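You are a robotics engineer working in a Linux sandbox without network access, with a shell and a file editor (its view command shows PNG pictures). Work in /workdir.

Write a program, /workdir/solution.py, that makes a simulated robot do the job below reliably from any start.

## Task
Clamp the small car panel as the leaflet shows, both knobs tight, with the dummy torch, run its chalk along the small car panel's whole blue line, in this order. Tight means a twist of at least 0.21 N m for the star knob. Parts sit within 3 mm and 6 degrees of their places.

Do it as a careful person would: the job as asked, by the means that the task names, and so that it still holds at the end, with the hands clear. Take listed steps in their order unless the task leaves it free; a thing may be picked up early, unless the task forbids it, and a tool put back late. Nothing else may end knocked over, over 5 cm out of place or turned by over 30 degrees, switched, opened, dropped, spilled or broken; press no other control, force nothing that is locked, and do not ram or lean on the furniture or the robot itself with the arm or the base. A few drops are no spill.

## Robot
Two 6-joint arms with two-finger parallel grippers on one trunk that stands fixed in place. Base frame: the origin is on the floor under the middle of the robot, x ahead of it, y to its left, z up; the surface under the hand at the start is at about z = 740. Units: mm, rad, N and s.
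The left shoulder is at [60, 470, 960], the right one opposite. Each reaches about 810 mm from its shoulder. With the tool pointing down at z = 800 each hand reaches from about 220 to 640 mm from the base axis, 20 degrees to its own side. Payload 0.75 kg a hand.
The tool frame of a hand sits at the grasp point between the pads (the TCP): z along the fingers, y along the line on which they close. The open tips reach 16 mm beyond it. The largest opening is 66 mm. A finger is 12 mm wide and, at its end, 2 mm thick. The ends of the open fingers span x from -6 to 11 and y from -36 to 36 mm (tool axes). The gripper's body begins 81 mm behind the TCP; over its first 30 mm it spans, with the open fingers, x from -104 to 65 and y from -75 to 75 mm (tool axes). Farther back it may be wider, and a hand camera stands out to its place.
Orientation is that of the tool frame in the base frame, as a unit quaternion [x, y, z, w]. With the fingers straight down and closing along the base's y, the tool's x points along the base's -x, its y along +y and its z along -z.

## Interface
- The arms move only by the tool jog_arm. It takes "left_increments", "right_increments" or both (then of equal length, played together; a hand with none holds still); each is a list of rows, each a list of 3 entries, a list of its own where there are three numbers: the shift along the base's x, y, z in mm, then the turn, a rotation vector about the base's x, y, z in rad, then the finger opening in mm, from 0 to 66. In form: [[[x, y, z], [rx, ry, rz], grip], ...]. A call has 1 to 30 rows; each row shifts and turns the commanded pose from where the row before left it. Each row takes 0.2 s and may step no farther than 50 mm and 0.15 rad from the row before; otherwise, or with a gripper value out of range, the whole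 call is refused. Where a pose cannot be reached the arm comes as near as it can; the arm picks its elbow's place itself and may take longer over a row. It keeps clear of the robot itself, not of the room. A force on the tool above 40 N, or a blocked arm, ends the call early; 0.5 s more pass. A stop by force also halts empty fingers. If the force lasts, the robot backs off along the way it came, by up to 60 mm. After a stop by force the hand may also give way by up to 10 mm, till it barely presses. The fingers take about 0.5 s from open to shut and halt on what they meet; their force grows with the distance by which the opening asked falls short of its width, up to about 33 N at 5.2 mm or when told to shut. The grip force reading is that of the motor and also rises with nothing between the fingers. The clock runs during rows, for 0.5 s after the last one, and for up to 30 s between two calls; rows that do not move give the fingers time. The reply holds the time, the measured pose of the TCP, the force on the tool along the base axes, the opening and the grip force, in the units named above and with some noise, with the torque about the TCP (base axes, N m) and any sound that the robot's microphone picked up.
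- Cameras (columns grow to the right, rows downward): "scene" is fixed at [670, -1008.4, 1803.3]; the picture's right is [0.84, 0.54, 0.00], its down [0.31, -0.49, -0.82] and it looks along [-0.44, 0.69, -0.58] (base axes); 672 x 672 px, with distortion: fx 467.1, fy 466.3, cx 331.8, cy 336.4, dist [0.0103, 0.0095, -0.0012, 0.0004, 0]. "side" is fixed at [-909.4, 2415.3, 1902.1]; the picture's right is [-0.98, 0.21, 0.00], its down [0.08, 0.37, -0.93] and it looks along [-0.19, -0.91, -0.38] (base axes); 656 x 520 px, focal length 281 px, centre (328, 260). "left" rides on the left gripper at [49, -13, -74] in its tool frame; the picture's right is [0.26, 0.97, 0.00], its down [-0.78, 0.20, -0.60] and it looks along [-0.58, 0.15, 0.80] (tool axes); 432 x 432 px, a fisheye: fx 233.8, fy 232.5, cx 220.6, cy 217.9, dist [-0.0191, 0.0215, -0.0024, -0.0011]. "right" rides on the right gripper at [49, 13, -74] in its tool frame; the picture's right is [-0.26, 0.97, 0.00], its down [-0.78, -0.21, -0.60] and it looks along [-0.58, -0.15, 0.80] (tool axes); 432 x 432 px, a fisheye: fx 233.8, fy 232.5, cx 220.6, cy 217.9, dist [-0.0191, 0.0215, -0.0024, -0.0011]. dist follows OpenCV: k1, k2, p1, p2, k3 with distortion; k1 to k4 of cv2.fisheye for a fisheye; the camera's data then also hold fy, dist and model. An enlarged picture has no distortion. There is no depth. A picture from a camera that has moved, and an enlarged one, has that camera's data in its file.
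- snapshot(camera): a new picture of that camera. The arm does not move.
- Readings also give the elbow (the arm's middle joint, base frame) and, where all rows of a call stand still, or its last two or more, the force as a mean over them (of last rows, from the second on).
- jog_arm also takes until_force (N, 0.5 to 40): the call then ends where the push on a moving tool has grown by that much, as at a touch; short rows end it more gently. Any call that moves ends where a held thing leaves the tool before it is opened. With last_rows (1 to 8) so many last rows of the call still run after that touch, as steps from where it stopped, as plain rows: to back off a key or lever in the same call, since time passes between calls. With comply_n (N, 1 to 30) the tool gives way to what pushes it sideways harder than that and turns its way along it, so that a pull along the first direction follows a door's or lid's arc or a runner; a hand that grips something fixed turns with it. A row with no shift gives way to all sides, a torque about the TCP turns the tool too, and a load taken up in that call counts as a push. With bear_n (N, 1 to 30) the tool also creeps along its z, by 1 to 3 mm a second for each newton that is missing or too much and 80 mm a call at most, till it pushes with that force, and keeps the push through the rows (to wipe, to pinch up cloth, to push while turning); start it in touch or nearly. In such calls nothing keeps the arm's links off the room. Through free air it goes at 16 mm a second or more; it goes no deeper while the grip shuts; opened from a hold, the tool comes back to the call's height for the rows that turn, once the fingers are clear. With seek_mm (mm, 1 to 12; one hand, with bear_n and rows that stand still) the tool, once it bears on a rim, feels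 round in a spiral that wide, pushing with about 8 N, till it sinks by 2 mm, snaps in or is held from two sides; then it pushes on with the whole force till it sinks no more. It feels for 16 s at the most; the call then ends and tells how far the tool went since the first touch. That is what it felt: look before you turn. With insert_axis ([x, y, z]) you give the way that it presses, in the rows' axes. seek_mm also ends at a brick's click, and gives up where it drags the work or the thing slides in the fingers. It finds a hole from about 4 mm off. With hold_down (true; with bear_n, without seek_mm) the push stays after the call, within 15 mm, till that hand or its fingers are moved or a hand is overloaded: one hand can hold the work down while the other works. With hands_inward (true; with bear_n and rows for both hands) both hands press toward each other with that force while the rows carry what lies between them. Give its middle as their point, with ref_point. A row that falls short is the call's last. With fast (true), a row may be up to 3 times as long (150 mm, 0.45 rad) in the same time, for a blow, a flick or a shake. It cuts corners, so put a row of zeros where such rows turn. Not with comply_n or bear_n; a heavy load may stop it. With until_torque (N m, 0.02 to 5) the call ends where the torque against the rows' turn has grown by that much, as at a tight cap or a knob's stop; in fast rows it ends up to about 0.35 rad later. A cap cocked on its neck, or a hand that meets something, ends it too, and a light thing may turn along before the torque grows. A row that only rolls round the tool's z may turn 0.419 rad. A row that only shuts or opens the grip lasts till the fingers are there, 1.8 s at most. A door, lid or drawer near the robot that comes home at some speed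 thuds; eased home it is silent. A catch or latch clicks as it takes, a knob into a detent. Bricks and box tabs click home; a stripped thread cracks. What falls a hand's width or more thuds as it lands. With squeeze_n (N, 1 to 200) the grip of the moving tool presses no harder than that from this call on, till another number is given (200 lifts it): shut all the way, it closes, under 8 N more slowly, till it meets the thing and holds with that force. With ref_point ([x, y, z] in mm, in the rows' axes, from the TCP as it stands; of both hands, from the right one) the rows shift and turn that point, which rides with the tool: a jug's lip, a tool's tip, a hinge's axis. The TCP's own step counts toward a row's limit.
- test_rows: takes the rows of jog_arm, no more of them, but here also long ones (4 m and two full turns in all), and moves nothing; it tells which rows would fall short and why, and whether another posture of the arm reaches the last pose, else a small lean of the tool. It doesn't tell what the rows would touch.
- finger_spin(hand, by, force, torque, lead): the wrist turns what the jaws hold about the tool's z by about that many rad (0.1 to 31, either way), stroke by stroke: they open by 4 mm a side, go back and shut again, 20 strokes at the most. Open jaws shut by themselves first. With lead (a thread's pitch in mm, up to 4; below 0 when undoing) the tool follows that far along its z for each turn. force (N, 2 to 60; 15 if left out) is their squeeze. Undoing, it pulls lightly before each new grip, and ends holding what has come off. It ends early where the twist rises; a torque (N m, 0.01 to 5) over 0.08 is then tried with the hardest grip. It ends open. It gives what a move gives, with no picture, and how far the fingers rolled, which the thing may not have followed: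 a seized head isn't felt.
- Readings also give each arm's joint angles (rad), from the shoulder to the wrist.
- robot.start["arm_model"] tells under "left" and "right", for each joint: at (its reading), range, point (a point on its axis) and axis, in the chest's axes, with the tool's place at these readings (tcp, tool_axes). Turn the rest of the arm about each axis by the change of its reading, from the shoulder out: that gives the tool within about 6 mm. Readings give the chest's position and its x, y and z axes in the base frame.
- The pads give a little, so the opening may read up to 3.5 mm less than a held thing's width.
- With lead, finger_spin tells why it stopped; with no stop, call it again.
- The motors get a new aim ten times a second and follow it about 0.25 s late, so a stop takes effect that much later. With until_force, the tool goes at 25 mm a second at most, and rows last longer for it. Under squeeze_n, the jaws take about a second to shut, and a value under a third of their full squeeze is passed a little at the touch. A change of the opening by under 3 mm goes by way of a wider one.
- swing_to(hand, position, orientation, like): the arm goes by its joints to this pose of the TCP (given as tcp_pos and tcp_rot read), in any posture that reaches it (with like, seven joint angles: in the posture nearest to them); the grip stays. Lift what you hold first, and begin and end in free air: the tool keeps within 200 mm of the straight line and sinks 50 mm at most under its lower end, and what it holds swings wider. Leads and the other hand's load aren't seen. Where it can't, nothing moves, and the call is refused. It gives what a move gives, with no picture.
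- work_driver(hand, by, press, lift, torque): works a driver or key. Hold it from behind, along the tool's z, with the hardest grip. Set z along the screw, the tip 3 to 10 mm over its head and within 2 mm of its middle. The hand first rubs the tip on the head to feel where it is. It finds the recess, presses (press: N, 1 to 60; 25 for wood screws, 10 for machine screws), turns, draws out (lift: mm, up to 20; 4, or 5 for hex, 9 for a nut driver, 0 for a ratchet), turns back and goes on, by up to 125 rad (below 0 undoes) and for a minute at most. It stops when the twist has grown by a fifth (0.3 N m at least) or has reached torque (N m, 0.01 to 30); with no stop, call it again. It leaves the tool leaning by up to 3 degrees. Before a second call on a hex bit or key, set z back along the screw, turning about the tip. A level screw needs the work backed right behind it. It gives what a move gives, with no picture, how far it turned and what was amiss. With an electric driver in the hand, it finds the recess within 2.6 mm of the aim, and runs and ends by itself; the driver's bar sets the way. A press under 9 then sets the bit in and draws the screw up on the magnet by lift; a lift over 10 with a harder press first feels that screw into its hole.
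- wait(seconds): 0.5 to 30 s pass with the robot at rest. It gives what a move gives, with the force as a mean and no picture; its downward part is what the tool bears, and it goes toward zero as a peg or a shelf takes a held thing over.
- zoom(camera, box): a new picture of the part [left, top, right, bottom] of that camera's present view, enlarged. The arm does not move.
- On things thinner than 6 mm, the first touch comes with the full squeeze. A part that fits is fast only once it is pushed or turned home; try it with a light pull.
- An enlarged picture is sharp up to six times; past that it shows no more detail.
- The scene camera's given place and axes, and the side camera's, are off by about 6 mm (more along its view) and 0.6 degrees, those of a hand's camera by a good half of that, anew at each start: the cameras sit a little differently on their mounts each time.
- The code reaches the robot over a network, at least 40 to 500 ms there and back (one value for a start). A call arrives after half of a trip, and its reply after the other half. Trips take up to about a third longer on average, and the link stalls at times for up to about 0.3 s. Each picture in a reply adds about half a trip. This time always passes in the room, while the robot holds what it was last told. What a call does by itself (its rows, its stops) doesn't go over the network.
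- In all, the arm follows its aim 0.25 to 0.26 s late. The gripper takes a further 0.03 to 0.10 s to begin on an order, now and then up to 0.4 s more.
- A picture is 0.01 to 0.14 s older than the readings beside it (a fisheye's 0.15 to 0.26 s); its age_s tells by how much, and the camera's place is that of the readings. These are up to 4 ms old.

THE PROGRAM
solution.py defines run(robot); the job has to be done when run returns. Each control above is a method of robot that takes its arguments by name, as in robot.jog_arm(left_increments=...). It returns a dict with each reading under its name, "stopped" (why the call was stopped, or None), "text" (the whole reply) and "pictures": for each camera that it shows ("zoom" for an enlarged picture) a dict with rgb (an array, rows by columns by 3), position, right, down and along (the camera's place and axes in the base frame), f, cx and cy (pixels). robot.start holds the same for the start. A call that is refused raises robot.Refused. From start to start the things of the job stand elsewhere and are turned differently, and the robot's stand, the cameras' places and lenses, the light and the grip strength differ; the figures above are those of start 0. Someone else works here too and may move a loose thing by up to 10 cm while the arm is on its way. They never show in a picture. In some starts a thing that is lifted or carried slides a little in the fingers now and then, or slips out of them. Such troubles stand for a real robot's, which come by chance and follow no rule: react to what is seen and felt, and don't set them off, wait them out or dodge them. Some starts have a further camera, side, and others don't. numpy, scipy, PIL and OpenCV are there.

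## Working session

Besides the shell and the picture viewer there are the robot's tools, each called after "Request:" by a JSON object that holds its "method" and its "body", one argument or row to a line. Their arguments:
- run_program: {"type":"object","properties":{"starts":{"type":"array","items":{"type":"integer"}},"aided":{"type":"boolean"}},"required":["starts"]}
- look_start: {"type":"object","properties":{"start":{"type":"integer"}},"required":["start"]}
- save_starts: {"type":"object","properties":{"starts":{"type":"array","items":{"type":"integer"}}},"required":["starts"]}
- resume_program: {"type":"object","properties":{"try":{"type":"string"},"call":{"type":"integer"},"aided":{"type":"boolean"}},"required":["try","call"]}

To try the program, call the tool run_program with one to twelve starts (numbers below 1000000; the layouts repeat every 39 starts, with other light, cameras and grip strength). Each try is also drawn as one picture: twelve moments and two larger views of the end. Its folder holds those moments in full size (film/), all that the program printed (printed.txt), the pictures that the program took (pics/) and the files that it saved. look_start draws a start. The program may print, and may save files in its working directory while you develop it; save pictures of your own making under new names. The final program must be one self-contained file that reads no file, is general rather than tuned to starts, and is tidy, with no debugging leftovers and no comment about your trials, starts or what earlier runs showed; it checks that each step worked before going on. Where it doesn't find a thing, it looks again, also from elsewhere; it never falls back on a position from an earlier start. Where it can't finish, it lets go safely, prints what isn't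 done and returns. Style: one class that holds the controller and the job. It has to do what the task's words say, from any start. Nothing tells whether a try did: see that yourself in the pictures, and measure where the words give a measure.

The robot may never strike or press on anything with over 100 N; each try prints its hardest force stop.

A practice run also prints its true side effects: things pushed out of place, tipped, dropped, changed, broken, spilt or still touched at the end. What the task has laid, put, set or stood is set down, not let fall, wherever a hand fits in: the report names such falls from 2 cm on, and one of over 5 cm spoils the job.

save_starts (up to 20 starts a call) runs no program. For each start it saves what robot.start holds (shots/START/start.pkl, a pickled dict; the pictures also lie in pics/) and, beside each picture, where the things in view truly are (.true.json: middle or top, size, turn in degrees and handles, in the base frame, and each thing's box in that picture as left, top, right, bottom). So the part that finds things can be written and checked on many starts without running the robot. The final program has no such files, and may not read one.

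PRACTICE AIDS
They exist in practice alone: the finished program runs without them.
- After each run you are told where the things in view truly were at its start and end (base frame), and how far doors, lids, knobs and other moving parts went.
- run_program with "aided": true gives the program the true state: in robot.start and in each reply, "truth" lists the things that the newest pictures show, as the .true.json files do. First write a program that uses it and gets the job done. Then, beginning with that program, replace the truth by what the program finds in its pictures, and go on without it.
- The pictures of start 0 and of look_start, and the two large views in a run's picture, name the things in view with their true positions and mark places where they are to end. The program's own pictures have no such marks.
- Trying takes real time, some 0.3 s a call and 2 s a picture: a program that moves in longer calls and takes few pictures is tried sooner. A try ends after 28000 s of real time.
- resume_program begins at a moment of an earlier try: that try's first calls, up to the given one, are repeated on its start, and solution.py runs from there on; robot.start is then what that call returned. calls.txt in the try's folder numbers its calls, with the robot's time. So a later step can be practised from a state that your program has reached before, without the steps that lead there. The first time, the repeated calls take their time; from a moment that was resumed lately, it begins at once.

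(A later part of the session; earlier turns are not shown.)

```bash
cd /workdir && cat src/5_motion.py src/8_plan.py
```

```text
class Job:
    """Drives the robot through the job. A step that cannot be done raises RuntimeError."""

    def __init__(self, robot):
        self.robot = robot
        self.readings = dict(robot.start)
        self.arms = [self.new_arm('left', 1), self.new_arm('right', -1)]
        self.table = 740.0
        self.jig = self.room = self.clue = None
        self.doubt = np.diag(np.r_[FLAWS, FLAWS, 20, 20, 2, 0.06] ** 2)
        self.things = []

    def new_arm(self, name, side):
        start = self.robot.start
        camera = start['pictures'][name]
        mount = shift(*camera['position'])
        mount[:3, :3] = Rotation.from_matrix(np.column_stack([camera[k] for k in ('right', 'down', 'along')])).as_matrix()
        arm = Bag(name=name, side=side, shoulder=np.add(start['chest position'], start['arm_model'][name]['point'][1]),
                  flaws=np.zeros(8), sense=np.zeros(6), bias=np.zeros(3), grip=OPEN, held=None, in_hand=None,
                  parked=False)
        arm.command = self.read_tool(arm)
        arm.mount = inv(arm.command) @ mount
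        return arm

    # ------------------------------------------------------------ readings

    def reading(self, arm, name):
        return np.array(self.readings[f'{arm.name}_{name}'])

    def read_tool(self, arm):
        pose = shift(*self.reading(arm, 'tcp_pos'))
        pose[:3, :3] = Rotation.from_quat(self.reading(arm, 'tcp_rot')).as_matrix()
        return pose

    def tool(self, arm):
        return true_tool(arm, self.read_tool(arm), arm.flaws)

    def picture(self, arm, box=None):
        """A picture from a hand's camera, or an enlarged part of it."""
        if box is None:
            data = self.robot.snapshot(camera=arm.name)['pictures'][arm.name]
        else:
            data = self.robot.zoom(camera=arm.name, box=[int(value) for value in box])['pictures']['zoom']
        picture = Bag(image=cv2.GaussianBlur(np.float32(data['rgb']), (0, 0), 0.8), grain=None, hues=None, arm=arm,
                      focal=np.array([data['f'], data.get('fy', data['f'])]),
                      centre=np.array([data['cx'], data['cy']]) - 0.5,
                      fisheye=[*data['dist'][::-1], 1] if data.get('model') == 'fisheye' else None,
                      read=self.read_tool(arm), opening=float(self.reading(arm, 'width')))
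        if box is None:
            arm.sample = picture
        return self.register(picture)

    @staticmethod
    def register(picture):
        """Work out where a picture was taken from, by what is known of its arm."""
        tool = true_tool(picture.arm, picture.read, picture.arm.flaws)
        picture.pose = tool @ picture.arm.mount
        picture.screens = [(finger_shape(picture.opening), tool)]
        return picture

    def close_up(self, wide, point, radius):
        """An enlarged picture of what lies within a radius of a point."""
        size = np.array(wide.image.shape[1::-1])
        half = np.clip(radius * wide.focal[0] / norm(point - wide.pose[:3, 3]), 36, 120)
        middle = np.clip(project(wide, point), half, size - half)
        return self.picture(wide.arm, [*(middle - half), *(middle + half)])

    # ------------------------------------------------------------ moving

    def send(self, arm, commands, rests=0, **options):
        """Jog through commanded poses. Gives the reason if the robot stopped early."""
        rows, last = [], arm.command
        for command in commands:
            step = gap(last, command)
            count = int(max(norm(step[:3]) / 48, norm(step[3:]) / 0.145)) + 1
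            rows += [step / count] * count
            last = command
        rows += [np.zeros(6)] * rests
        for first in range(0, len(rows), 30):
            batch = np.round(rows[first:first + 30], 6)
            options[f'{arm.name}_increments'] = [[row[:3], row[3:], float(arm.grip)] for row in batch.tolist()]
            self.readings.update(self.robot.jog_arm(**options))
            if self.readings['stopped']:
                arm.command = self.read_tool(arm)
                break
            for row in batch:
                arm.command = nudged(arm.command, row)
        self.mind_load(arm)
        return self.readings['stopped']

    @staticmethod
    def load(arm):
        return 0 if arm.held is None else HOLDS[arm.held.kind].weight

    def follow(self, arm, route, pace=35.0, rests=0, **options):
        """Go through joint readings, at so many mm a row, aiming ahead by what the joints will trail."""
        here = inverse(arm, self.read_tool(arm))
        commands = []
        for goal in route:
            change = goal - here
            marks = forward(arm, np.linspace(here, goal, 4))
            steps = np.array([gap(a, b) for a, b in zip(marks, marks[1:])])
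            count = int(max(norm(steps[:, :3], axis=1).sum(), 280 * norm(steps[:, 3:], axis=1).sum()) / pace) + 1
            for joints in np.linspace(here, goal, count + 1)[1:]:
                arm.sense = np.clip(arm.sense + change / count / 0.003, -1, 1)
                commands.append(forward(arm, joints + lead(joints, arm.sense, self.load(arm))))
            here = goal
        return self.send(arm, commands, rests, **options)

    def set_grip(self, arm, opening):
        arm.grip = opening
        self.send(arm, [], rests=2)

    def rest_pose(self, arm):
        return facing(arm, arm.shoulder + [230, 0, 70], 0)

    def swing(self, arm, pose):
        """Go to a pose by the robot's own planner, after which the commanded pose is known exactly."""
        self.readings.update(self.robot.swing_to(hand=arm.name, position=pose[:3, 3].tolist(),
                                                 orientation=Rotation.from_matrix(pose[:3, :3]).as_quat().tolist()))
        arm.command = self.read_tool(arm) if self.readings['stopped'] else pose

    # ------------------------------------------------------------ planning

    @staticmethod
    def hand(arm):
        """Balls that cover a hand and what it holds."""
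        if arm.held is None:
            return hand_balls(arm.grip)
        form = SHAPES[arm.held.kind]
        points = apply(arm.in_hand, np.vstack([form.edges[::10, 0], form.corners[::3]]))
        return np.vstack([hand_balls(HOLDS[arm.held.kind].width), np.c_[points, np.zeros(len(points))]])

    def gaps(self, arm, tools, balls, floor, ignored=None):
        """For tool poses, the least gap between the arm and each known solid, and what rises above a floor."""
        points = np.concatenate([apply(tools, balls[:, :3]), forearm_points(arm, tools)], -2)
        radii = np.r_[balls[:, 3], 45, 45, 45]
        gaps = [(distance_to(form, pose, points) - radii).min(-1) for form, pose in self.solids(ignored)]
        levels = self.table + TERRACES
        terrace = np.hypot(self.room[cell_of(points)], np.maximum(points[..., 2:] - levels, 0)) - radii[:, None]
        terrace = np.where(levels > np.reshape(floor, (-1, 1)) + 2.5, terrace.min(-2), 99)
        return np.array(gaps + [terrace.min(-1)])

    def effort(self, arm, thing, poses, holds, rise):
        """The cost of holding a thing at each pose in each way, and of rising from there."""
        tools = poses[..., None, :, :] @ holds
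        floor = np.broadcast_to(self.ground[cell_of(poses[..., :2, 3])][..., None], tools.shape[:-2])
        balls = hand_balls(gape(thing.kind))
        cost = np.where(tools[..., Z, Z] < -0.42, (tools[..., Z, X] + 0.3) ** 2 + 4 * tools[..., Z, Y] ** 2, np.inf)
        fine = np.isfinite(cost)
        cost[fine] += (strain(arm, tools[fine]) + strain(arm, shift(z=rise) @ tools[fine])) / 2
        fine = np.isfinite(cost)
        lowest = (apply(tools[fine], balls[:, :3])[..., Z] - balls[:, 3]).min(-1) - floor[fine]
        gaps = np.min([self.gaps(arm, shift(z=z) @ tools[fine], balls, floor[fine], thing) for z in (0, 20)], 0)
        cost[fine] += np.where(gaps < -5, np.inf, (np.maximum(5 - gaps, 0) / 3) ** 2).sum(0)
        cost[fine] += np.where(lowest < -1.5, np.inf, 2 * np.maximum(1 - lowest, 0))
        return cost

    def plan(self, thing, targets, rise, leaning):
        """Choose the arm, the hold and the goal for a thing: a target, or a free place from which one can be reached."""
        holds, extra = grips(thing.kind, leaning)
        turns = spins(thing.kind)
        starts = settled(thing) @ turns
        takes = np.array([self.effort(arm, thing, starts, holds, 30) + extra for arm in self.arms])
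        for tool in thing.failed:
            takes += 3.0 * (norm((starts[:, None] @ holds - tool)[..., :3, :3], axis=(2, 3)) < 0.6)
        gives = np.array([self.effort(arm, thing, targets, holds, rise) for arm in self.arms])
        totals, goals = takes.min(1)[:, None] + gives, targets
        if totals.min() > takes.min() + gives.min() + RELAY_COST:
            stops = self.free_places(thing, thing.stance)
            rests = np.full((2, *stops.shape[:2], len(holds)), np.inf)
            for side, arm in enumerate(self.arms):
                some = np.union1d(np.argsort(takes[side].min(0))[:30], np.argsort(gives[side].min(0) + extra)[:30])
                rests[side][..., some] = self.effort(arm, thing, stops, holds[some], 30)
            onward = (rests.min(2) + gives.min(1)[:, None] + extra).min((0, 2))
            relayed = takes.min(1)[:, None, None] + rests + onward[:, None, None] + RELAY_COST
            totals = np.concatenate([totals, relayed.reshape(2, -1, len(holds))], 1)
            goals = np.concatenate([targets, stops.reshape(-1, 4, 4)])
        side, goal, hold = np.unravel_index(totals.argmin(), totals.shape)
        spin = turns[takes[side, :, hold].argmin()]
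        return Bag(cost=totals.min(), thing=thing, arm=self.arms[side], hold=spin @ holds[hold],
                   goal=goals[goal] @ inv(spin), direct=goal < len(targets))

    def free_places(self, thing, number):
        """Flat, clear places between the arms for a thing in a stance; for each, the poses that hold alike."""
        way = PARTS[thing.kind].stances[number]
        studs = [(Bag(corners=corners), self.jig) for corners in SHAPES['jig'].hulls[1:]]
        steps = cv2.morphologyEx(self.heights, cv2.MORPH_GRADIENT, np.ones((3, 3))) > 0
        space = depth(grown(self.bench, -25) & ~steps & ~self.built_up
                      & ~self.footprints(self.solids(thing)[1:] + studs, 4))
        turns = spins(thing.kind)[::12 if abs(way.rest[Z, Z]) < 0.9 else HOLDS[thing.kind].spins // 13 + 1]
        x, y, yaw = grid(np.arange(280, 600, 14), np.arange(-400, 400, 14), around(18)[:max(18 // len(turns), 1)])
        places = shift(x, y, self.ground[cell_of(np.c_[x, y])]) @ turn(Z, yaw)
        half = np.abs(apply(way.rest, SHAPES[thing.kind].corners)).max(0)
        area = np.column_stack(grid(*(np.linspace(-side, side, int(side / 7) + 2) for side in half[:2]), [0]))
        margin = space[cell_of(apply(places, area))].min(1)
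        order = [index for index in np.argsort(-margin) if margin[index] > 10]
        zones = np.c_[x // 70, y // 70, yaw][order]
        return places[order][np.unique(zones, axis=0, return_index=True)[1], None] @ way.rest @ turns

    def route(self, arm, goal):
        """Joint readings that lead to a pose, as low as may be, over whatever stands between."""
        if self.room is None:
            return [motor_joints(arm, goal)]
        start = self.tool(arm)
        balls = self.hand(arm)
        options = []
        for inward, height in zip(*grid((0, 100, 200), np.arange(30, 330, 25))):
            corners = [shift(z=max(self.table + height - pose[Z, 3], least)) @ pose
                       for pose, least in ((start, 0), (goal, 12))]
            corners = [within_reach(arm, pose, max(min(norm(wrist(arm, pose)), REACH + 3) - inward, 260)) for pose in corners]
            joints = inverse(arm, np.array([start, *corners, goal]))
            marks = np.concatenate([forward(arm, np.linspace(a, b, count))
                                    for a, b, count in zip(joints, joints[1:], (10, 50, 10))])
            gaps = self.gaps(arm, marks, balls, self.table - 5).min(0)
            travelled = np.r_[0, norm(np.diff(apply(marks, balls[:, :3])[..., :2], axis=0), axis=2).max(1).cumsum()]
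            wanted = np.minimum(gaps[0] - 2 + 0.2 * travelled, gaps[-1] - 2 + 0.2 * (travelled[-1] - travelled))
            lack = max((np.minimum(wanted, 25) - gaps).max(), 0)
            options.append((lack + 0.02 * (height + inward), [*corners, goal]))
            if lack == 0:
                break
        best = min(options, key=lambda option: option[0])
        self.trace('route', round(best[0], 1), len(options), *[p[:3, 3].round() for p in best[1]])  #DBG
        return [motor_joints(arm, pose) for pose in best[1]]
```

```bash
cd /workdir && cat src/90_hands.py src/92_knob.py src/93_chalk.py
```

```text
    # ------------------------------------------------------------ going about

    def travel(self, arm, goal, rests=2):
        """Take a hand to a pose, with the other arm out of its way."""
        for other in self.arms:
            if other is not arm and not other.parked:
                self.park(other)
        arm.parked, arm.bias = False, np.zeros(3)
        for _ in range(2):
            stopped = self.follow(arm, self.route(arm, goal), 35 if arm.held is None else 25, rests)
            if not stopped:
                return
        raise RuntimeError(f'the {arm.name} arm was stopped on its way: {stopped}')

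    def park(self, arm):
        self.follow(arm, self.route(arm, self.rest_pose(arm)))
        self.swing(arm, self.rest_pose(arm))
        arm.parked = True

    def look_at(self, arm, point, height, tilt, side=0.0, roll=0.0):
        """A picture of a point on the bench, taken with the hand at a height over it."""
        for tilt in np.arange(tilt, 1.1, 0.05):
            pose = facing(arm, [*point[:2], self.table], tilt, side, roll)
            pose = pose @ shift(z=height / pose[2, 2])
            if norm(wrist(arm, pose)) < 585:
                break
        arm.grip = OPEN
        self.travel(arm, within_reach(arm, pose))
        return self.picture(arm)

    def sweep(self, arm, roll=0.0):
        return [self.look_at(arm, [x, y * arm.side], 225, tilt, roll=roll) for x, y, tilt in
                ((340, 480, 0), (580, 500, 0.3), (580, 240, 0.3), (500, 30, 0.35), (340, 0, 0.2), (340, 240, 0.1))]

    def survey(self):
        """Look over the bench, learn how the arms and their cameras truly stand, and find the parts."""
        pictures = []
        for arm in self.arms:
            self.swing(arm, self.rest_pose(arm))
            arm.parked = True
        for arm in self.arms:
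            views, tips = self.sweep(arm), []
            for opening in (24, 45, OPEN):
                self.set_grip(arm, opening)
                tips.append(self.picture(arm, [*(views[0].centre - [95, 107]), *(views[0].centre + [95, 83])]))
            self.find_mount(arm, views + tips)
            rolls = [1.2, -1.2]
            while self.jig is None and not self.find_jig([self.register(view) for view in views]):
                if not rolls:
                    raise RuntimeError('the trim jig is nowhere to be seen')
                views += self.sweep(arm, rolls.pop())
            for view in sorted(views, key=lambda view: -self.view_of(view, 'jig', self.jig)):
                self.calibrate(view)
            for angles in ((0.45, -0.3, -2.2), (0.6, 0.35, -1.1), (0.45, 0, 0), (0.6, -0.35, 1.1), (0.45, 0.3, 2.2)):
                views.append(self.look_at(arm, self.jig[:3, 3], 205, *angles))
                self.calibrate(views[-1])
            self.learn_colours(arm, [self.register(view) for view in views[-5:]])
            pictures += views
        self.map_ground([self.register(picture) for picture in pictures])
        self.take_stock(pictures)

    # ------------------------------------------------------------ fine moves

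    def pressure(self, arm):
        """The upward force on a hand, and how far the hand stands above its commanded place."""
        return np.array([self.reading(arm, 'ft_force')[Z], self.read_tool(arm)[Z, 3] - arm.command[Z, 3]])

    def hover(self, arm, pose, point, tolerance):
        """Go to a pose nearby till a point of the hand is in line.

        Each correction backs the motors off and comes in again, so that friction holds the joints as on the way down.
        """
        aim = within_reach(arm, pose, REACH + 3)
        if norm(gap(self.tool(arm), aim) * [1, 1, 1, 200, 200, 200]) > 8:
            self.follow(arm, [motor_joints(arm, shift(z=3) @ aim)], 15)
        sense = np.sign(motor_joints(arm, shift(z=-14) @ aim) - motor_joints(arm, aim))
        sense[0] = 1
        for count in range(7):
            joints = motor_joints(arm, within_reach(arm, shift(*arm.bias) @ aim, REACH + 4))
            self.send(arm, [forward(arm, joints + lead(joints, share * sense, self.load(arm)))
                            for share in (-1.6, -1.6, -0.1, 0.87)])
            arm.sense = sense
            miss = apply(pose, point) - apply(self.tool(arm), point)
            self.trace('  hover', miss @ self.bearings(arm), arm.bias @ self.bearings(arm), gap(self.tool(arm), pose)[3:] * 57)  #DBG
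            if norm(miss * [1, 1, 0.15]) < tolerance + 0.06 * count:
                return
            arm.bias = np.clip(arm.bias + miss * max(0.9 - 0.3 * count, 0.4), -9, 9)

    def bearings(self, arm):  #DBG
        return turn(Z, inverse(arm, self.tool(arm))[0])[:3, :3]  #DBG

    def rise(self, arm, height, pace=8.0):
        self.follow(arm, [motor_joints(arm, within_reach(arm, shift(z=z) @ self.tool(arm), REACH + 6))
                          for z in np.linspace(0, height, int(height / pace) + 2)[1:]], rests=1)

    def lower(self, arm, point, height, step=4.0, guided=0.0):
        """Bring a point of the hand straight down to a height, or till something holds it up.

        Over the last, guided, millimetres a wiggle is tried against friction.
        """
        axes = turn(Z, inverse(arm, self.tool(arm))[0])
        free, stuck = [self.pressure(arm)], np.inf
        start = apply(self.tool(arm), point)  #DBG
        for _ in range(40):
            rest = apply(self.tool(arm), point)[Z] - height
            force, lag = self.pressure(arm) - np.median(free, 0)
            self.trace('  lower', (np.r_[start[:2], height] - apply(self.tool(arm), point)) @ self.bearings(arm), np.r_[force, lag], self.reading(arm, 'ft_force') @ self.bearings(arm))  #DBG
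            path = [[0, 0, -min(step, rest)]]
            if force > 3 and lag > 1.5 or lag > 7:
                if not 7 < rest < min(guided, stuck - 1.5):
                    return
                stuck, path = rest, apply(axes, WIGGLE)
            elif force < 1.5 and lag < 2.5:
                free.append(self.pressure(arm))
            if rest < 0.7 or self.send(arm, shift(*np.transpose(path)) @ arm.command):
                return

    # ------------------------------------------------------------ taking things

    def forget(self, thing):
        self.things = [other for other in self.things if other is not thing]

    def mind_load(self, arm):
        """Raise LookupError if the held thing has left the fingers."""
        if arm.held is not None and self.reading(arm, 'width') < 0.55 * HOLDS[arm.held.kind].width:
            thing, arm.held = arm.held, None
            self.forget(thing)
            self.clue = arm, apply(self.tool(arm), PINCH[:3, 3])
            raise LookupError(f'the {thing.kind} left the fingers')

    def recover(self, kind):
        """Look for what is missing: first round the last clue, then all over the bench."""
        pictures = []
        for angles in ((0.1, 0, 0), (0.3, 0.3, 1.3), (0.3, -0.3, -1.3)) if self.clue else ():
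            if self.missing(kind):
                pictures.append(self.look_at(*self.clue, 190, *angles))
                self.take_stock(pictures)
        self.clue = None
        for roll, arm in ((roll, arm) for roll in (0.9, -0.9) for arm in sorted(self.arms, key=lambda arm: arm.parked)):
            if self.missing(kind):
                self.take_stock(self.sweep(arm, roll))

    def loose(self, kind):
        """The parts of a kind that are not mounted yet."""
        self.recover(kind)
        things = [thing for thing in self.things if thing.kind == kind and thing.seat is None]
        if not things:
            raise RuntimeError(f'a {kind} is nowhere to be seen')
        return things

    def locate(self, arm, thing, reach):
        """Look at a loose thing from close by and correct its pose. Raises LookupError if it is not there."""
        form, way = SHAPES[thing.kind], PARTS[thing.kind].stances[thing.stance]
        picture = self.picture(arm)
        screens = self.screens(picture, self.middle(thing), thing)
        sight = self.spot(picture, thing, reach, 0.4 * reach / form.radius, screens)
        self.show('locate', [picture], form, sight, screens)  #DBG
        if form.radius < 50:
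            zoom = self.close_up(picture, apply(sight.pose, form.middle), form.radius + 8)
            doubt = spread(2, [0.03, 0.03, 0.05 if way.period else 0.001], inv(way.rest))
            sight = fit([picture, zoom], form, sight.pose, doubt, (1.5, 1, 0.6, 0.35), screens)
            self.show('locate', [zoom], form, sight, screens)  #DBG
        self.trace('locate', thing.kind, round(sight.score, 2), gap(thing.pose, sight.pose) * [1, 1, 1, 57, 57, 57])  #DBG
        if sight.score < 0.45:
            self.forget(thing)
            self.clue = arm, self.middle(thing)
            raise LookupError(f'the {thing.kind} is not where it was')
        thing.pose = sight.pose

    def pick(self, plan):
        arm, thing = plan.arm, plan.thing
        pinch = apply(plan.hold, PINCH[:3, 3])
        clear = apply(thing.pose, SHAPES[thing.kind].corners)[:, Z].max() - apply(thing.pose, pinch)[Z]
        arm.grip = gape(thing.kind)
        self.travel(arm, within_reach(arm, shift(z=clear + 40) @ settled(thing) @ plan.hold))
        self.locate(arm, thing, 12)
        for _ in range(2):
            self.hover(arm, shift(z=clear + 9) @ settled(thing) @ plan.hold, PINCH[:3, 3], 1.1)
            self.locate(arm, thing, 4)
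            goal = apply(thing.pose, pinch)
            if norm((goal - apply(self.tool(arm), PINCH[:3, 3]))[:2]) < 1.6:
                break
        self.lower(arm, PINCH[:3, 3], goal[Z], 5)
        if apply(self.tool(arm), PINCH[:3, 3])[Z] - goal[Z] > min(clear - 1, 4):
            thing.failed.append(settled(thing) @ plan.hold)
            self.rise(arm, 30)
            raise LookupError(f'the fingers were held up beside the {thing.kind}')
        self.set_grip(arm, 0)
        arm.held, arm.in_hand = thing, inv(self.tool(arm)) @ thing.pose
        self.trace('gripped', self.reading(arm, 'width'), untwist(plan.hold @ arm.in_hand) * [1, 1, 1, 57, 57, 57])  #DBG
        arm.in_hand = shift(y=-apply(arm.in_hand, pinch)[Y]) @ arm.in_hand
        self.rise(arm, 75 if thing.kind == 'torch' else 20, 6)
        self.check_hold(arm, [self.picture(arm)], 1.5)

    def check_hold(self, arm, pictures, play=1.0):
        """See how the held thing lies in the fingers."""
        kind, guess = arm.held.kind, self.tool(arm) @ arm.in_hand
        doubt = spread(play * np.array([1.5, 0.6, 1.5]), play * np.array([0.04, 0.08, 0.04]), inv(arm.in_hand) @ PINCH)
        if not PARTS[kind].stances[0].period:
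            doubt = inv(inv(doubt) + np.diag([0, 0, 0, 0, 0, 1e6]))
        screens = self.screens(pictures[0], guess[:3, 3])
        sight = fit(pictures, SHAPES[kind], guess, doubt, np.geomspace(1 + 2 * play, 0.2, 7), screens)
        self.show('held', pictures, SHAPES[kind], sight, screens)  #DBG
        self.trace('held', kind, round(sight.score, 2), gap(guess, sight.pose) * [1, 1, 1, 57, 57, 57], 'w', self.reading(arm, 'width'))  #DBG
        arm.in_hand = inv(self.tool(arm)) @ sight.pose
        return sight.score

    # ------------------------------------------------------------ placing things

    def guide_screens(self, arm, tool, mouth):
        """What may hide the guide of the held part: that part, and the things that stand higher."""
        return [(SHAPES[arm.held.kind], tool @ arm.in_hand)] + [
            (form, pose) for form, pose in self.solids()[1:] if apply(pose, form.corners)[:, Z].max() > mouth[Z, 3] + 5]

    def vantage(self, arm, pose, guide, mouth):
        """A pose near a given one from which the held part's guide shows best, and steeply."""
        best = 0, pose
        for radius, angle in zip(*grid((15, 30, 50), around(12))):
            tool = shift(radius * np.cos(angle), radius * np.sin(angle)) @ pose
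            if np.isinf(strain(arm, tool)) or self.gaps(arm, tool[None], self.hand(arm), self.table).min() < 8:
                continue
            view = Bag(**{**vars(arm.sample), 'pose': tool @ arm.mount,
                          'screens': [(finger_shape(self.reading(arm, 'width')), tool)]})
            screens = self.guide_screens(arm, tool, mouth)
            shown = min(len(visible(view, guide, mouth @ shift(*miss), screens).points) for miss in circle(0, 0, 4, 3))
            ray = view.pose[:3, 3] - mouth[:3, 3]
            best = max(best, (shown * ray[Z] / norm(ray) / (150 + radius), tool), key=lambda option: option[0])
        return best[1]

    def sight_guide(self, arm, guide, mouth):
        """Where the held part's guide truly is, taking its height as known, and the line of sight per mm of height."""
        pictures = [self.picture(arm)]
        if guide.radius < 100:
            pictures.append(self.close_up(pictures[0], mouth[:3, 3], max(32, 0.8 * guide.radius)))
        self.check_hold(arm, pictures)
        screens = self.guide_screens(arm, self.tool(arm), mouth)
        moves = shift(*grid(*[np.linspace(-5, 5, 31)] * 2))
        guess = mouth @ moves[rate(pictures[-1], guide, mouth, moves, screens).argmax()]
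        sight = fit(pictures[-1:], guide, guess, spread([1, 1, 0.003], [1e-4, 1e-4, 0.005]), (0.7, 0.5, 0.3), screens)
        self.show('seat', pictures, guide, sight, screens)  #DBG
        self.trace('guide', round(sight.score, 2), int(sight.found), untwist(inv(mouth) @ sight.pose)[:3])  #DBG
        ray = pictures[0].pose[:3, 3] - mouth[:3, 3]
        return sight.pose if sight.score > 0.45 else mouth, ray / ray[Z]

    def let_go(self, arm):
        thing, arm.held = arm.held, None
        thing.pose = self.tool(arm) @ arm.in_hand
        self.set_grip(arm, gape(thing.kind))
        self.rise(arm, 45)

    def set_down(self, arm, pose):
        thing = arm.held
        self.travel(arm, shift(z=22) @ pose @ inv(arm.in_hand))
        self.check_hold(arm, [self.picture(arm)])
        self.hover(arm, shift(z=9) @ pose @ inv(arm.in_hand), arm.in_hand[:3, 3], 4)
        self.lower(arm, arm.in_hand[:3, 3], pose[Z, 3] - 4, 3)
        self.let_go(arm)

    def insert(self, arm, seat):
        """Bring the held part down on its guide. False if it will not go home."""
        fitting = SEATS[arm.held.kind]
        hole = np.array([0, fitting.hole, 0])
        entry = fitting.entry
        mouth = shift(*apply(seat, hole) + [0, 0, entry])
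        above = self.jig @ shift(z=entry + 20) @ seat @ inv(arm.in_hand)
        self.travel(arm, self.vantage(arm, above, fitting.guide, self.jig @ mouth))
        seen, ray = self.sight_guide(arm, fitting.guide, self.jig @ mouth)
        home = seen @ inv(mouth) @ seat
        offsets, height = [(0, 0)] * 3 + list(circle(0, 0, 1.6, 6)[[0, 2, 4, 1, 3, 5]]), entry + 6
        for _ in range(12):
            point = apply(arm.in_hand, hole)
            self.hover(arm, shift(*offsets[0], height) @ home @ inv(arm.in_hand), point, 0.7 if height > entry else 1.5)
            self.lower(arm, point, home[Z, 3] - 4, guided=entry - 1)
            self.check_hold(arm, [self.picture(arm)])
            miss = inv(home) @ self.tool(arm) @ arm.in_hand
            height = apply(miss, hole)[Z]
            self.trace('inserted', arm.held.kind, apply(miss, hole) - hole, untwist(miss)[3:] * 57, 'entry', round(entry, 1))  #DBG
            if max(height, miss[Z, 3]) < 3.5:
                return True
            if height > entry - 4:
                home, height = shift(*ray * np.clip(height - entry, -2.5, 2.5)) @ home, entry + 2
                offsets = offsets[1:] + offsets[:1]
            height += 3
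        return False

    def inspect(self, arm, thing):
        """Whether a part that has just been let go lies flat where it was left."""
        form, picture = SHAPES[thing.kind], self.picture(arm)
        pictures = [picture]
        screens = self.screens(picture, self.middle(thing), thing)
        doubt = spread(1.5, [0.03, 0.03, 0.03 if PARTS[thing.kind].stances[0].period else 0.001])
        sight = fit(pictures, form, upright(thing.pose), doubt, (3, 2, 1, 0.5, 0.3), screens)
        self.show('part', pictures, form, sight, screens)  #DBG
        self.trace('inspect', thing.kind, round(sight.score, 2), gap(self.jig @ thing.seat, sight.pose) * [1, 1, 1, 57, 57, 57])  #DBG
        return sight.score > 0.45

    def choose(self, things, targets, rise):
        for leaning in (False, True):
            plan = min((self.plan(thing, targets, rise, leaning) for thing in things), key=lambda plan: plan.cost)
            if plan.cost < 8:
                break
        if not np.isfinite(plan.cost):
            raise RuntimeError(f'no hand can bring the {plan.thing.kind} to its place')
        self.trace('== plan', plan.thing.kind, plan.arm.name, round(plan.cost, 1), 'tilt', round(np.degrees(-np.arcsin(plan.hold[2, 0]))), round(plan.hold[2, 1], 2), plan.thing.pose[:3, 3], plan.goal[:3, 3], plan.direct)  #DBG
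        return plan

    def mount(self, kind):
        """Put one part of a kind in a free seat on the jig."""
        fitting = SEATS[kind]
        seats = [shift(*np.multiply(fitting.place, [side, 1, 1])) for side in (1, -1)[:PARTS[kind].count]]
        taken = [thing.seat[X, 3] for thing in self.things if thing.kind == kind and thing.seat is not None]
        seats = np.concatenate([seat @ spins(kind) for seat in seats if all(abs(seat[X, 3] - x) > 50 for x in taken)])
        for _ in range(8):
            try:
                plan = self.choose(self.loose(kind), self.jig @ seats, fitting.entry + 12)
                seat = upright(inv(self.jig) @ plan.goal)
                self.pick(plan)
                if not plan.direct:
                    self.set_down(plan.arm, plan.goal)
                    continue
                if not self.insert(plan.arm, seat):
                    raise RuntimeError('insert')
                self.let_go(plan.arm)
                plan.thing.seat = seat
                self.inspect(plan.arm, plan.thing)
                return plan.thing
            except LookupError as trouble:
                print(f'{trouble}; trying again')
        raise RuntimeError(f'a {kind} would not go to its place')

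    def show(self, *data):  #DBG
        pass  #DBG

    # ------------------------------------------------------------ the knobs

    def plan_stroke(self, knob):
        """The arm and the holds, 15 degrees apart and clockwise, that turn a knob farthest with least effort."""
        poses = np.array([shift(*knob.pose[:2, 3], self.jig[Z, 3] + z) for z in (SEATS['knob'].place[Z], COLLAR_TOP)])
        options = []
        for arm, tilt in ((arm, tilt) for arm in self.arms for tilt in np.arange(-0.6, 0.95, 0.1)):
            holds = turn(Z, -around(24)) @ shift(z=KNOB_GRIP) @ turn(Y, np.pi - tilt) @ inv(PINCH)
            costs = self.effort(arm, knob, poses, holds, 10).max(0)
            for first, count in zip(*grid(range(24), (2, 4, 8, 12, 16))):
                arc = np.arange(first, first + count + 1) % 24
                options.append((costs[arc].max() + 24 / count, arm, holds[arc]))
        cost, arm, holds = min(options, key=lambda option: option[0])
        if np.isinf(cost):
            raise RuntimeError('no hand can turn a knob')
        self.trace('stroke plan', arm.name, round(cost, 1), 15 * (len(holds) - 1), 'tilt', round(np.degrees(-np.arcsin(holds[0][2, 0]))))  #DBG
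        return arm, holds

    def stroke(self, arm, centre, holds, pace, **options):
        """Grip a knob, turn it through the holds and let go. True if it stood up to the torque asked."""
        arc = motor_joints(arm, shift(*centre) @ holds)
        self.follow(arm, arc[:1], 25)
        self.set_grip(arm, 0)
        def st(tag):  #DBG
            self.trace(tag, apply(self.tool(arm), PINCH[:3, 3]) - centre - [0, 0, KNOB_GRIP], round(np.degrees(heading(self.tool(arm) @ inv(holds[0])))), self.reading(arm, 'ft_force'), self.reading(arm, 'ft_torque').tolist(), self.reading(arm, 'width'), [(t['yaw'], t['centre'][2]) for t in self.robot.truth if 'knob' in t['name']])  #DBG
        st('  shut')  #DBG
        if abs(self.reading(arm, 'width') - HOLDS['knob'].width) > 4:
            self.set_grip(arm, KNOB_GAPE)
            raise LookupError('the fingers missed the knob')
        stopped = self.follow(arm, motor_joints(arm, shift(*centre - [0, 0, 1.5]) @ holds[1:]), pace, **options)
        st('  turned')  #DBG
        firm = 'torque' in (stopped or '')
        if firm:
            last = shift(*centre) @ turn(Z, -0.3) @ shift(*-centre) @ self.tool(arm)
            self.follow(arm, [motor_joints(arm, last)], 12)
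            st('  more')  #DBG
        self.set_grip(arm, KNOB_GAPE)
        reached = norm(arc - inverse(arm, self.read_tool(arm)), axis=1).argmin()
        self.follow(arm, arc[reached::-1], 40)
        return firm

    def tighten(self, knob):
        """Screw a knob down till it has twice in a row stood up to more than the twist asked."""
        arm, holds = self.plan_stroke(knob)
        arm.grip = KNOB_GAPE
        self.travel(arm, shift(*knob.pose[:3, 3] + [0, 0, 22]) @ holds[0])
        self.locate(arm, knob, 4)
        thread, firm = SEATS['knob'].place[Z] - COLLAR_TOP, 0
        while thread > -4 * PITCH:
            centre = np.r_[knob.pose[:2, 3], self.jig[Z, 3] + COLLAR_TOP + max(thread, 0)]
            arc = holds[:3] if firm else holds
            thread -= PITCH * (len(arc) - 1) / 24
            feel = dict(until_torque=1.25 * TIGHT) if thread < PITCH / 2 else {}
            firm = firm + 1 if self.stroke(arm, centre, arc, 12 if firm else 35, **feel) else 0
            if firm == 2:
                return self.rise(arm, 40)
        raise RuntimeError('a knob would not come tight')

    # ------------------------------------------------------------ the torch

    def plan_chalk(self, torch, top):
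        """Choose the arm, its hold on the torch, and the hand's tilts along the line."""
        heights, angles = grid([105, 120], np.arange(0.25, 1, 0.1))
        holds = shift(z=heights) @ turn(Y, np.pi - angles) @ inv(PINCH)
        slants, turns = np.arange(-0.2, 0.8, 0.025), spins('torch')
        line, normals = blue_line(7, top)
        options = []
        for arm in self.arms:
            poses = np.array([facing(arm, point, 0) @ turn(Y, np.pi - slants) for point in line])
            steepness = poses[..., :3, Z] @ normals[..., None]
            leads = self.effort(arm, torch, poses, holds, 10) + np.where(steepness > 0.17, 3 - 3 * steepness, np.inf)
            takes = self.effort(arm, torch, settled(torch) @ turns, holds, 75)
            costs = takes.min(0) + leads.min(1).mean(0) + heights / 15 + 2 * np.abs(angles - 0.55)
            best = costs.argmin()
            options.append(Bag(cost=costs[best], thing=torch, arm=arm, hold=turns[takes[:, best].argmin()] @ holds[best],
                               tilts=angles[best] + slants[leads[..., best].argmin(1)]))
        plan = min(options, key=lambda option: option.cost)
        if np.isinf(plan.cost):
            raise RuntimeError('no hand can lead the torch along the line')
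        self.trace('== plan chalk', plan.arm.name, round(plan.cost - 7, 1), 'hold', round(np.degrees(-np.arcsin(plan.hold[2, 0]))), 'hand', np.degrees(plan.tilts).round())  #DBG
        return plan

    @staticmethod
    def chalk(arm):
        """The centre of the chalk's round end, in the tool frame."""
        return apply(arm.in_hand, [0, 0, CHALK_RADIUS])

    def pointing(self, arm, point, tilt):
        """The tool pose that has the chalk at a point."""
        return within_reach(arm, facing(arm, point, tilt) @ shift(*-self.chalk(arm)), REACH + 3)

    def draw(self, arm, path, press):
        """Lead the chalk along a path of (point, normal, tilt), aiming so many mm under the surface."""
        above = [motor_joints(arm, self.pointing(arm, point + [0, 0, 16], tilt)) for point, _, tilt in path]
        self.follow(arm, above[len(path) // 2::-2])
        point, normal, tilt = path[0]
        self.hover(arm, self.pointing(arm, point + [0, 0, 8], tilt), self.chalk(arm), 1.2)
        last = above[0]
        for point, normal, tilt in [(point + [0, 0, 4], 0 * normal, tilt), path[0], *path, path[-1]]:
            joints = motor_joints(arm, self.pointing(arm, point, tilt))
            arm.sense = np.clip(arm.sense + (joints - last) / 0.003, -1, 1)
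            joints = motor_joints(arm, self.pointing(arm, point + arm.bias - press * normal, tilt))
            self.send(arm, [forward(arm, joints + lead(joints, arm.sense, self.load(arm)))])
            self.check_hold(arm, [self.picture(arm)])
            last = motor_joints(arm, self.pointing(arm, point, tilt))
            miss = point - apply(self.tool(arm), self.chalk(arm))
            arm.bias = np.clip(arm.bias + 0.4 * (miss - normal * max(miss @ normal, -2)), -9, 9)
            self.trace('  draw', miss - normal * (miss @ normal), round(-miss @ normal, 1), 'bias', arm.bias, 'sense', arm.sense[:3], self.reading(arm, 'ft_force'))  #DBG
        self.follow(arm, above[:len(path) // 2:-2], rests=2)

    def blue_left(self, top):
        """How many of fifty points along the line are not seen to be chalked, from either side."""
        line, normals = blue_line(50, top)
        chalked = np.zeros(len(line), bool)
        for arm in sorted(self.arms, key=lambda arm: arm.parked):
            if chalked.all():
                break
            picture = self.close_up(self.look_at(arm, top[:3, 3], 190, 0.2, roll=2.0 * arm.side), top[:3, 3], 85)
            sight = fit([picture], LINE, top, spread([3, 3, 1], 0.01), (4, 3, 2, 1))
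            points = apply(sight.pose @ inv(top), line)
            pixels = project(picture, points)[None]
            yellow = sample(coloured(picture, 'yellow') * open_view(picture), pixels)[0] > 0.5
            chalked |= yellow & (((picture.pose[:3, 3] - points) * normals).sum(1) > 0)
            self.show('line', [picture], LINE, sight, [])  #DBG
            self.trace('chalked', round(sight.score, 2), ''.join('#' if one else '.' for one in chalked))  #DBG
        return (~chalked).sum()

    def chalk_line(self):
        """Run the torch's chalk along the blue line and put the torch back, till no blue is left."""
        top = self.jig @ shift(*SEATS['panel'].place) @ shift(z=DOME_TOP)
        presses = [2.5, 4, 6]
        for _ in range(8):
            try:
                plan = self.plan_chalk(self.loose('torch')[0], top)
                arm = plan.arm
                self.pick(plan)
                self.travel(arm, self.pointing(arm, apply(top, [0, 0, 22]), plan.tilts[3]))
                line, normals = blue_line(41, self.sight_guide(arm, LINE, top)[0])
                path = list(zip(line + CHALK_RADIUS * normals, normals, np.interp(np.linspace(0, 6, 41), range(7), plan.tilts)))
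                self.draw(arm, path[::1 if norm(line[0] - arm.shoulder) > norm(line[-1] - arm.shoulder) else -1], presses[0])
                if not self.insert(arm, inv(self.jig) @ upright(plan.thing.pose)):
                    raise RuntimeError('the torch would not go back into its holder')
                self.let_go(arm)
                if not self.blue_left(top):
                    return
                del presses[0]
                if not presses:
                    break
            except LookupError as trouble:
                print(f'{trouble}; trying again')
        raise RuntimeError('the blue line is not chalked from end to end')
```

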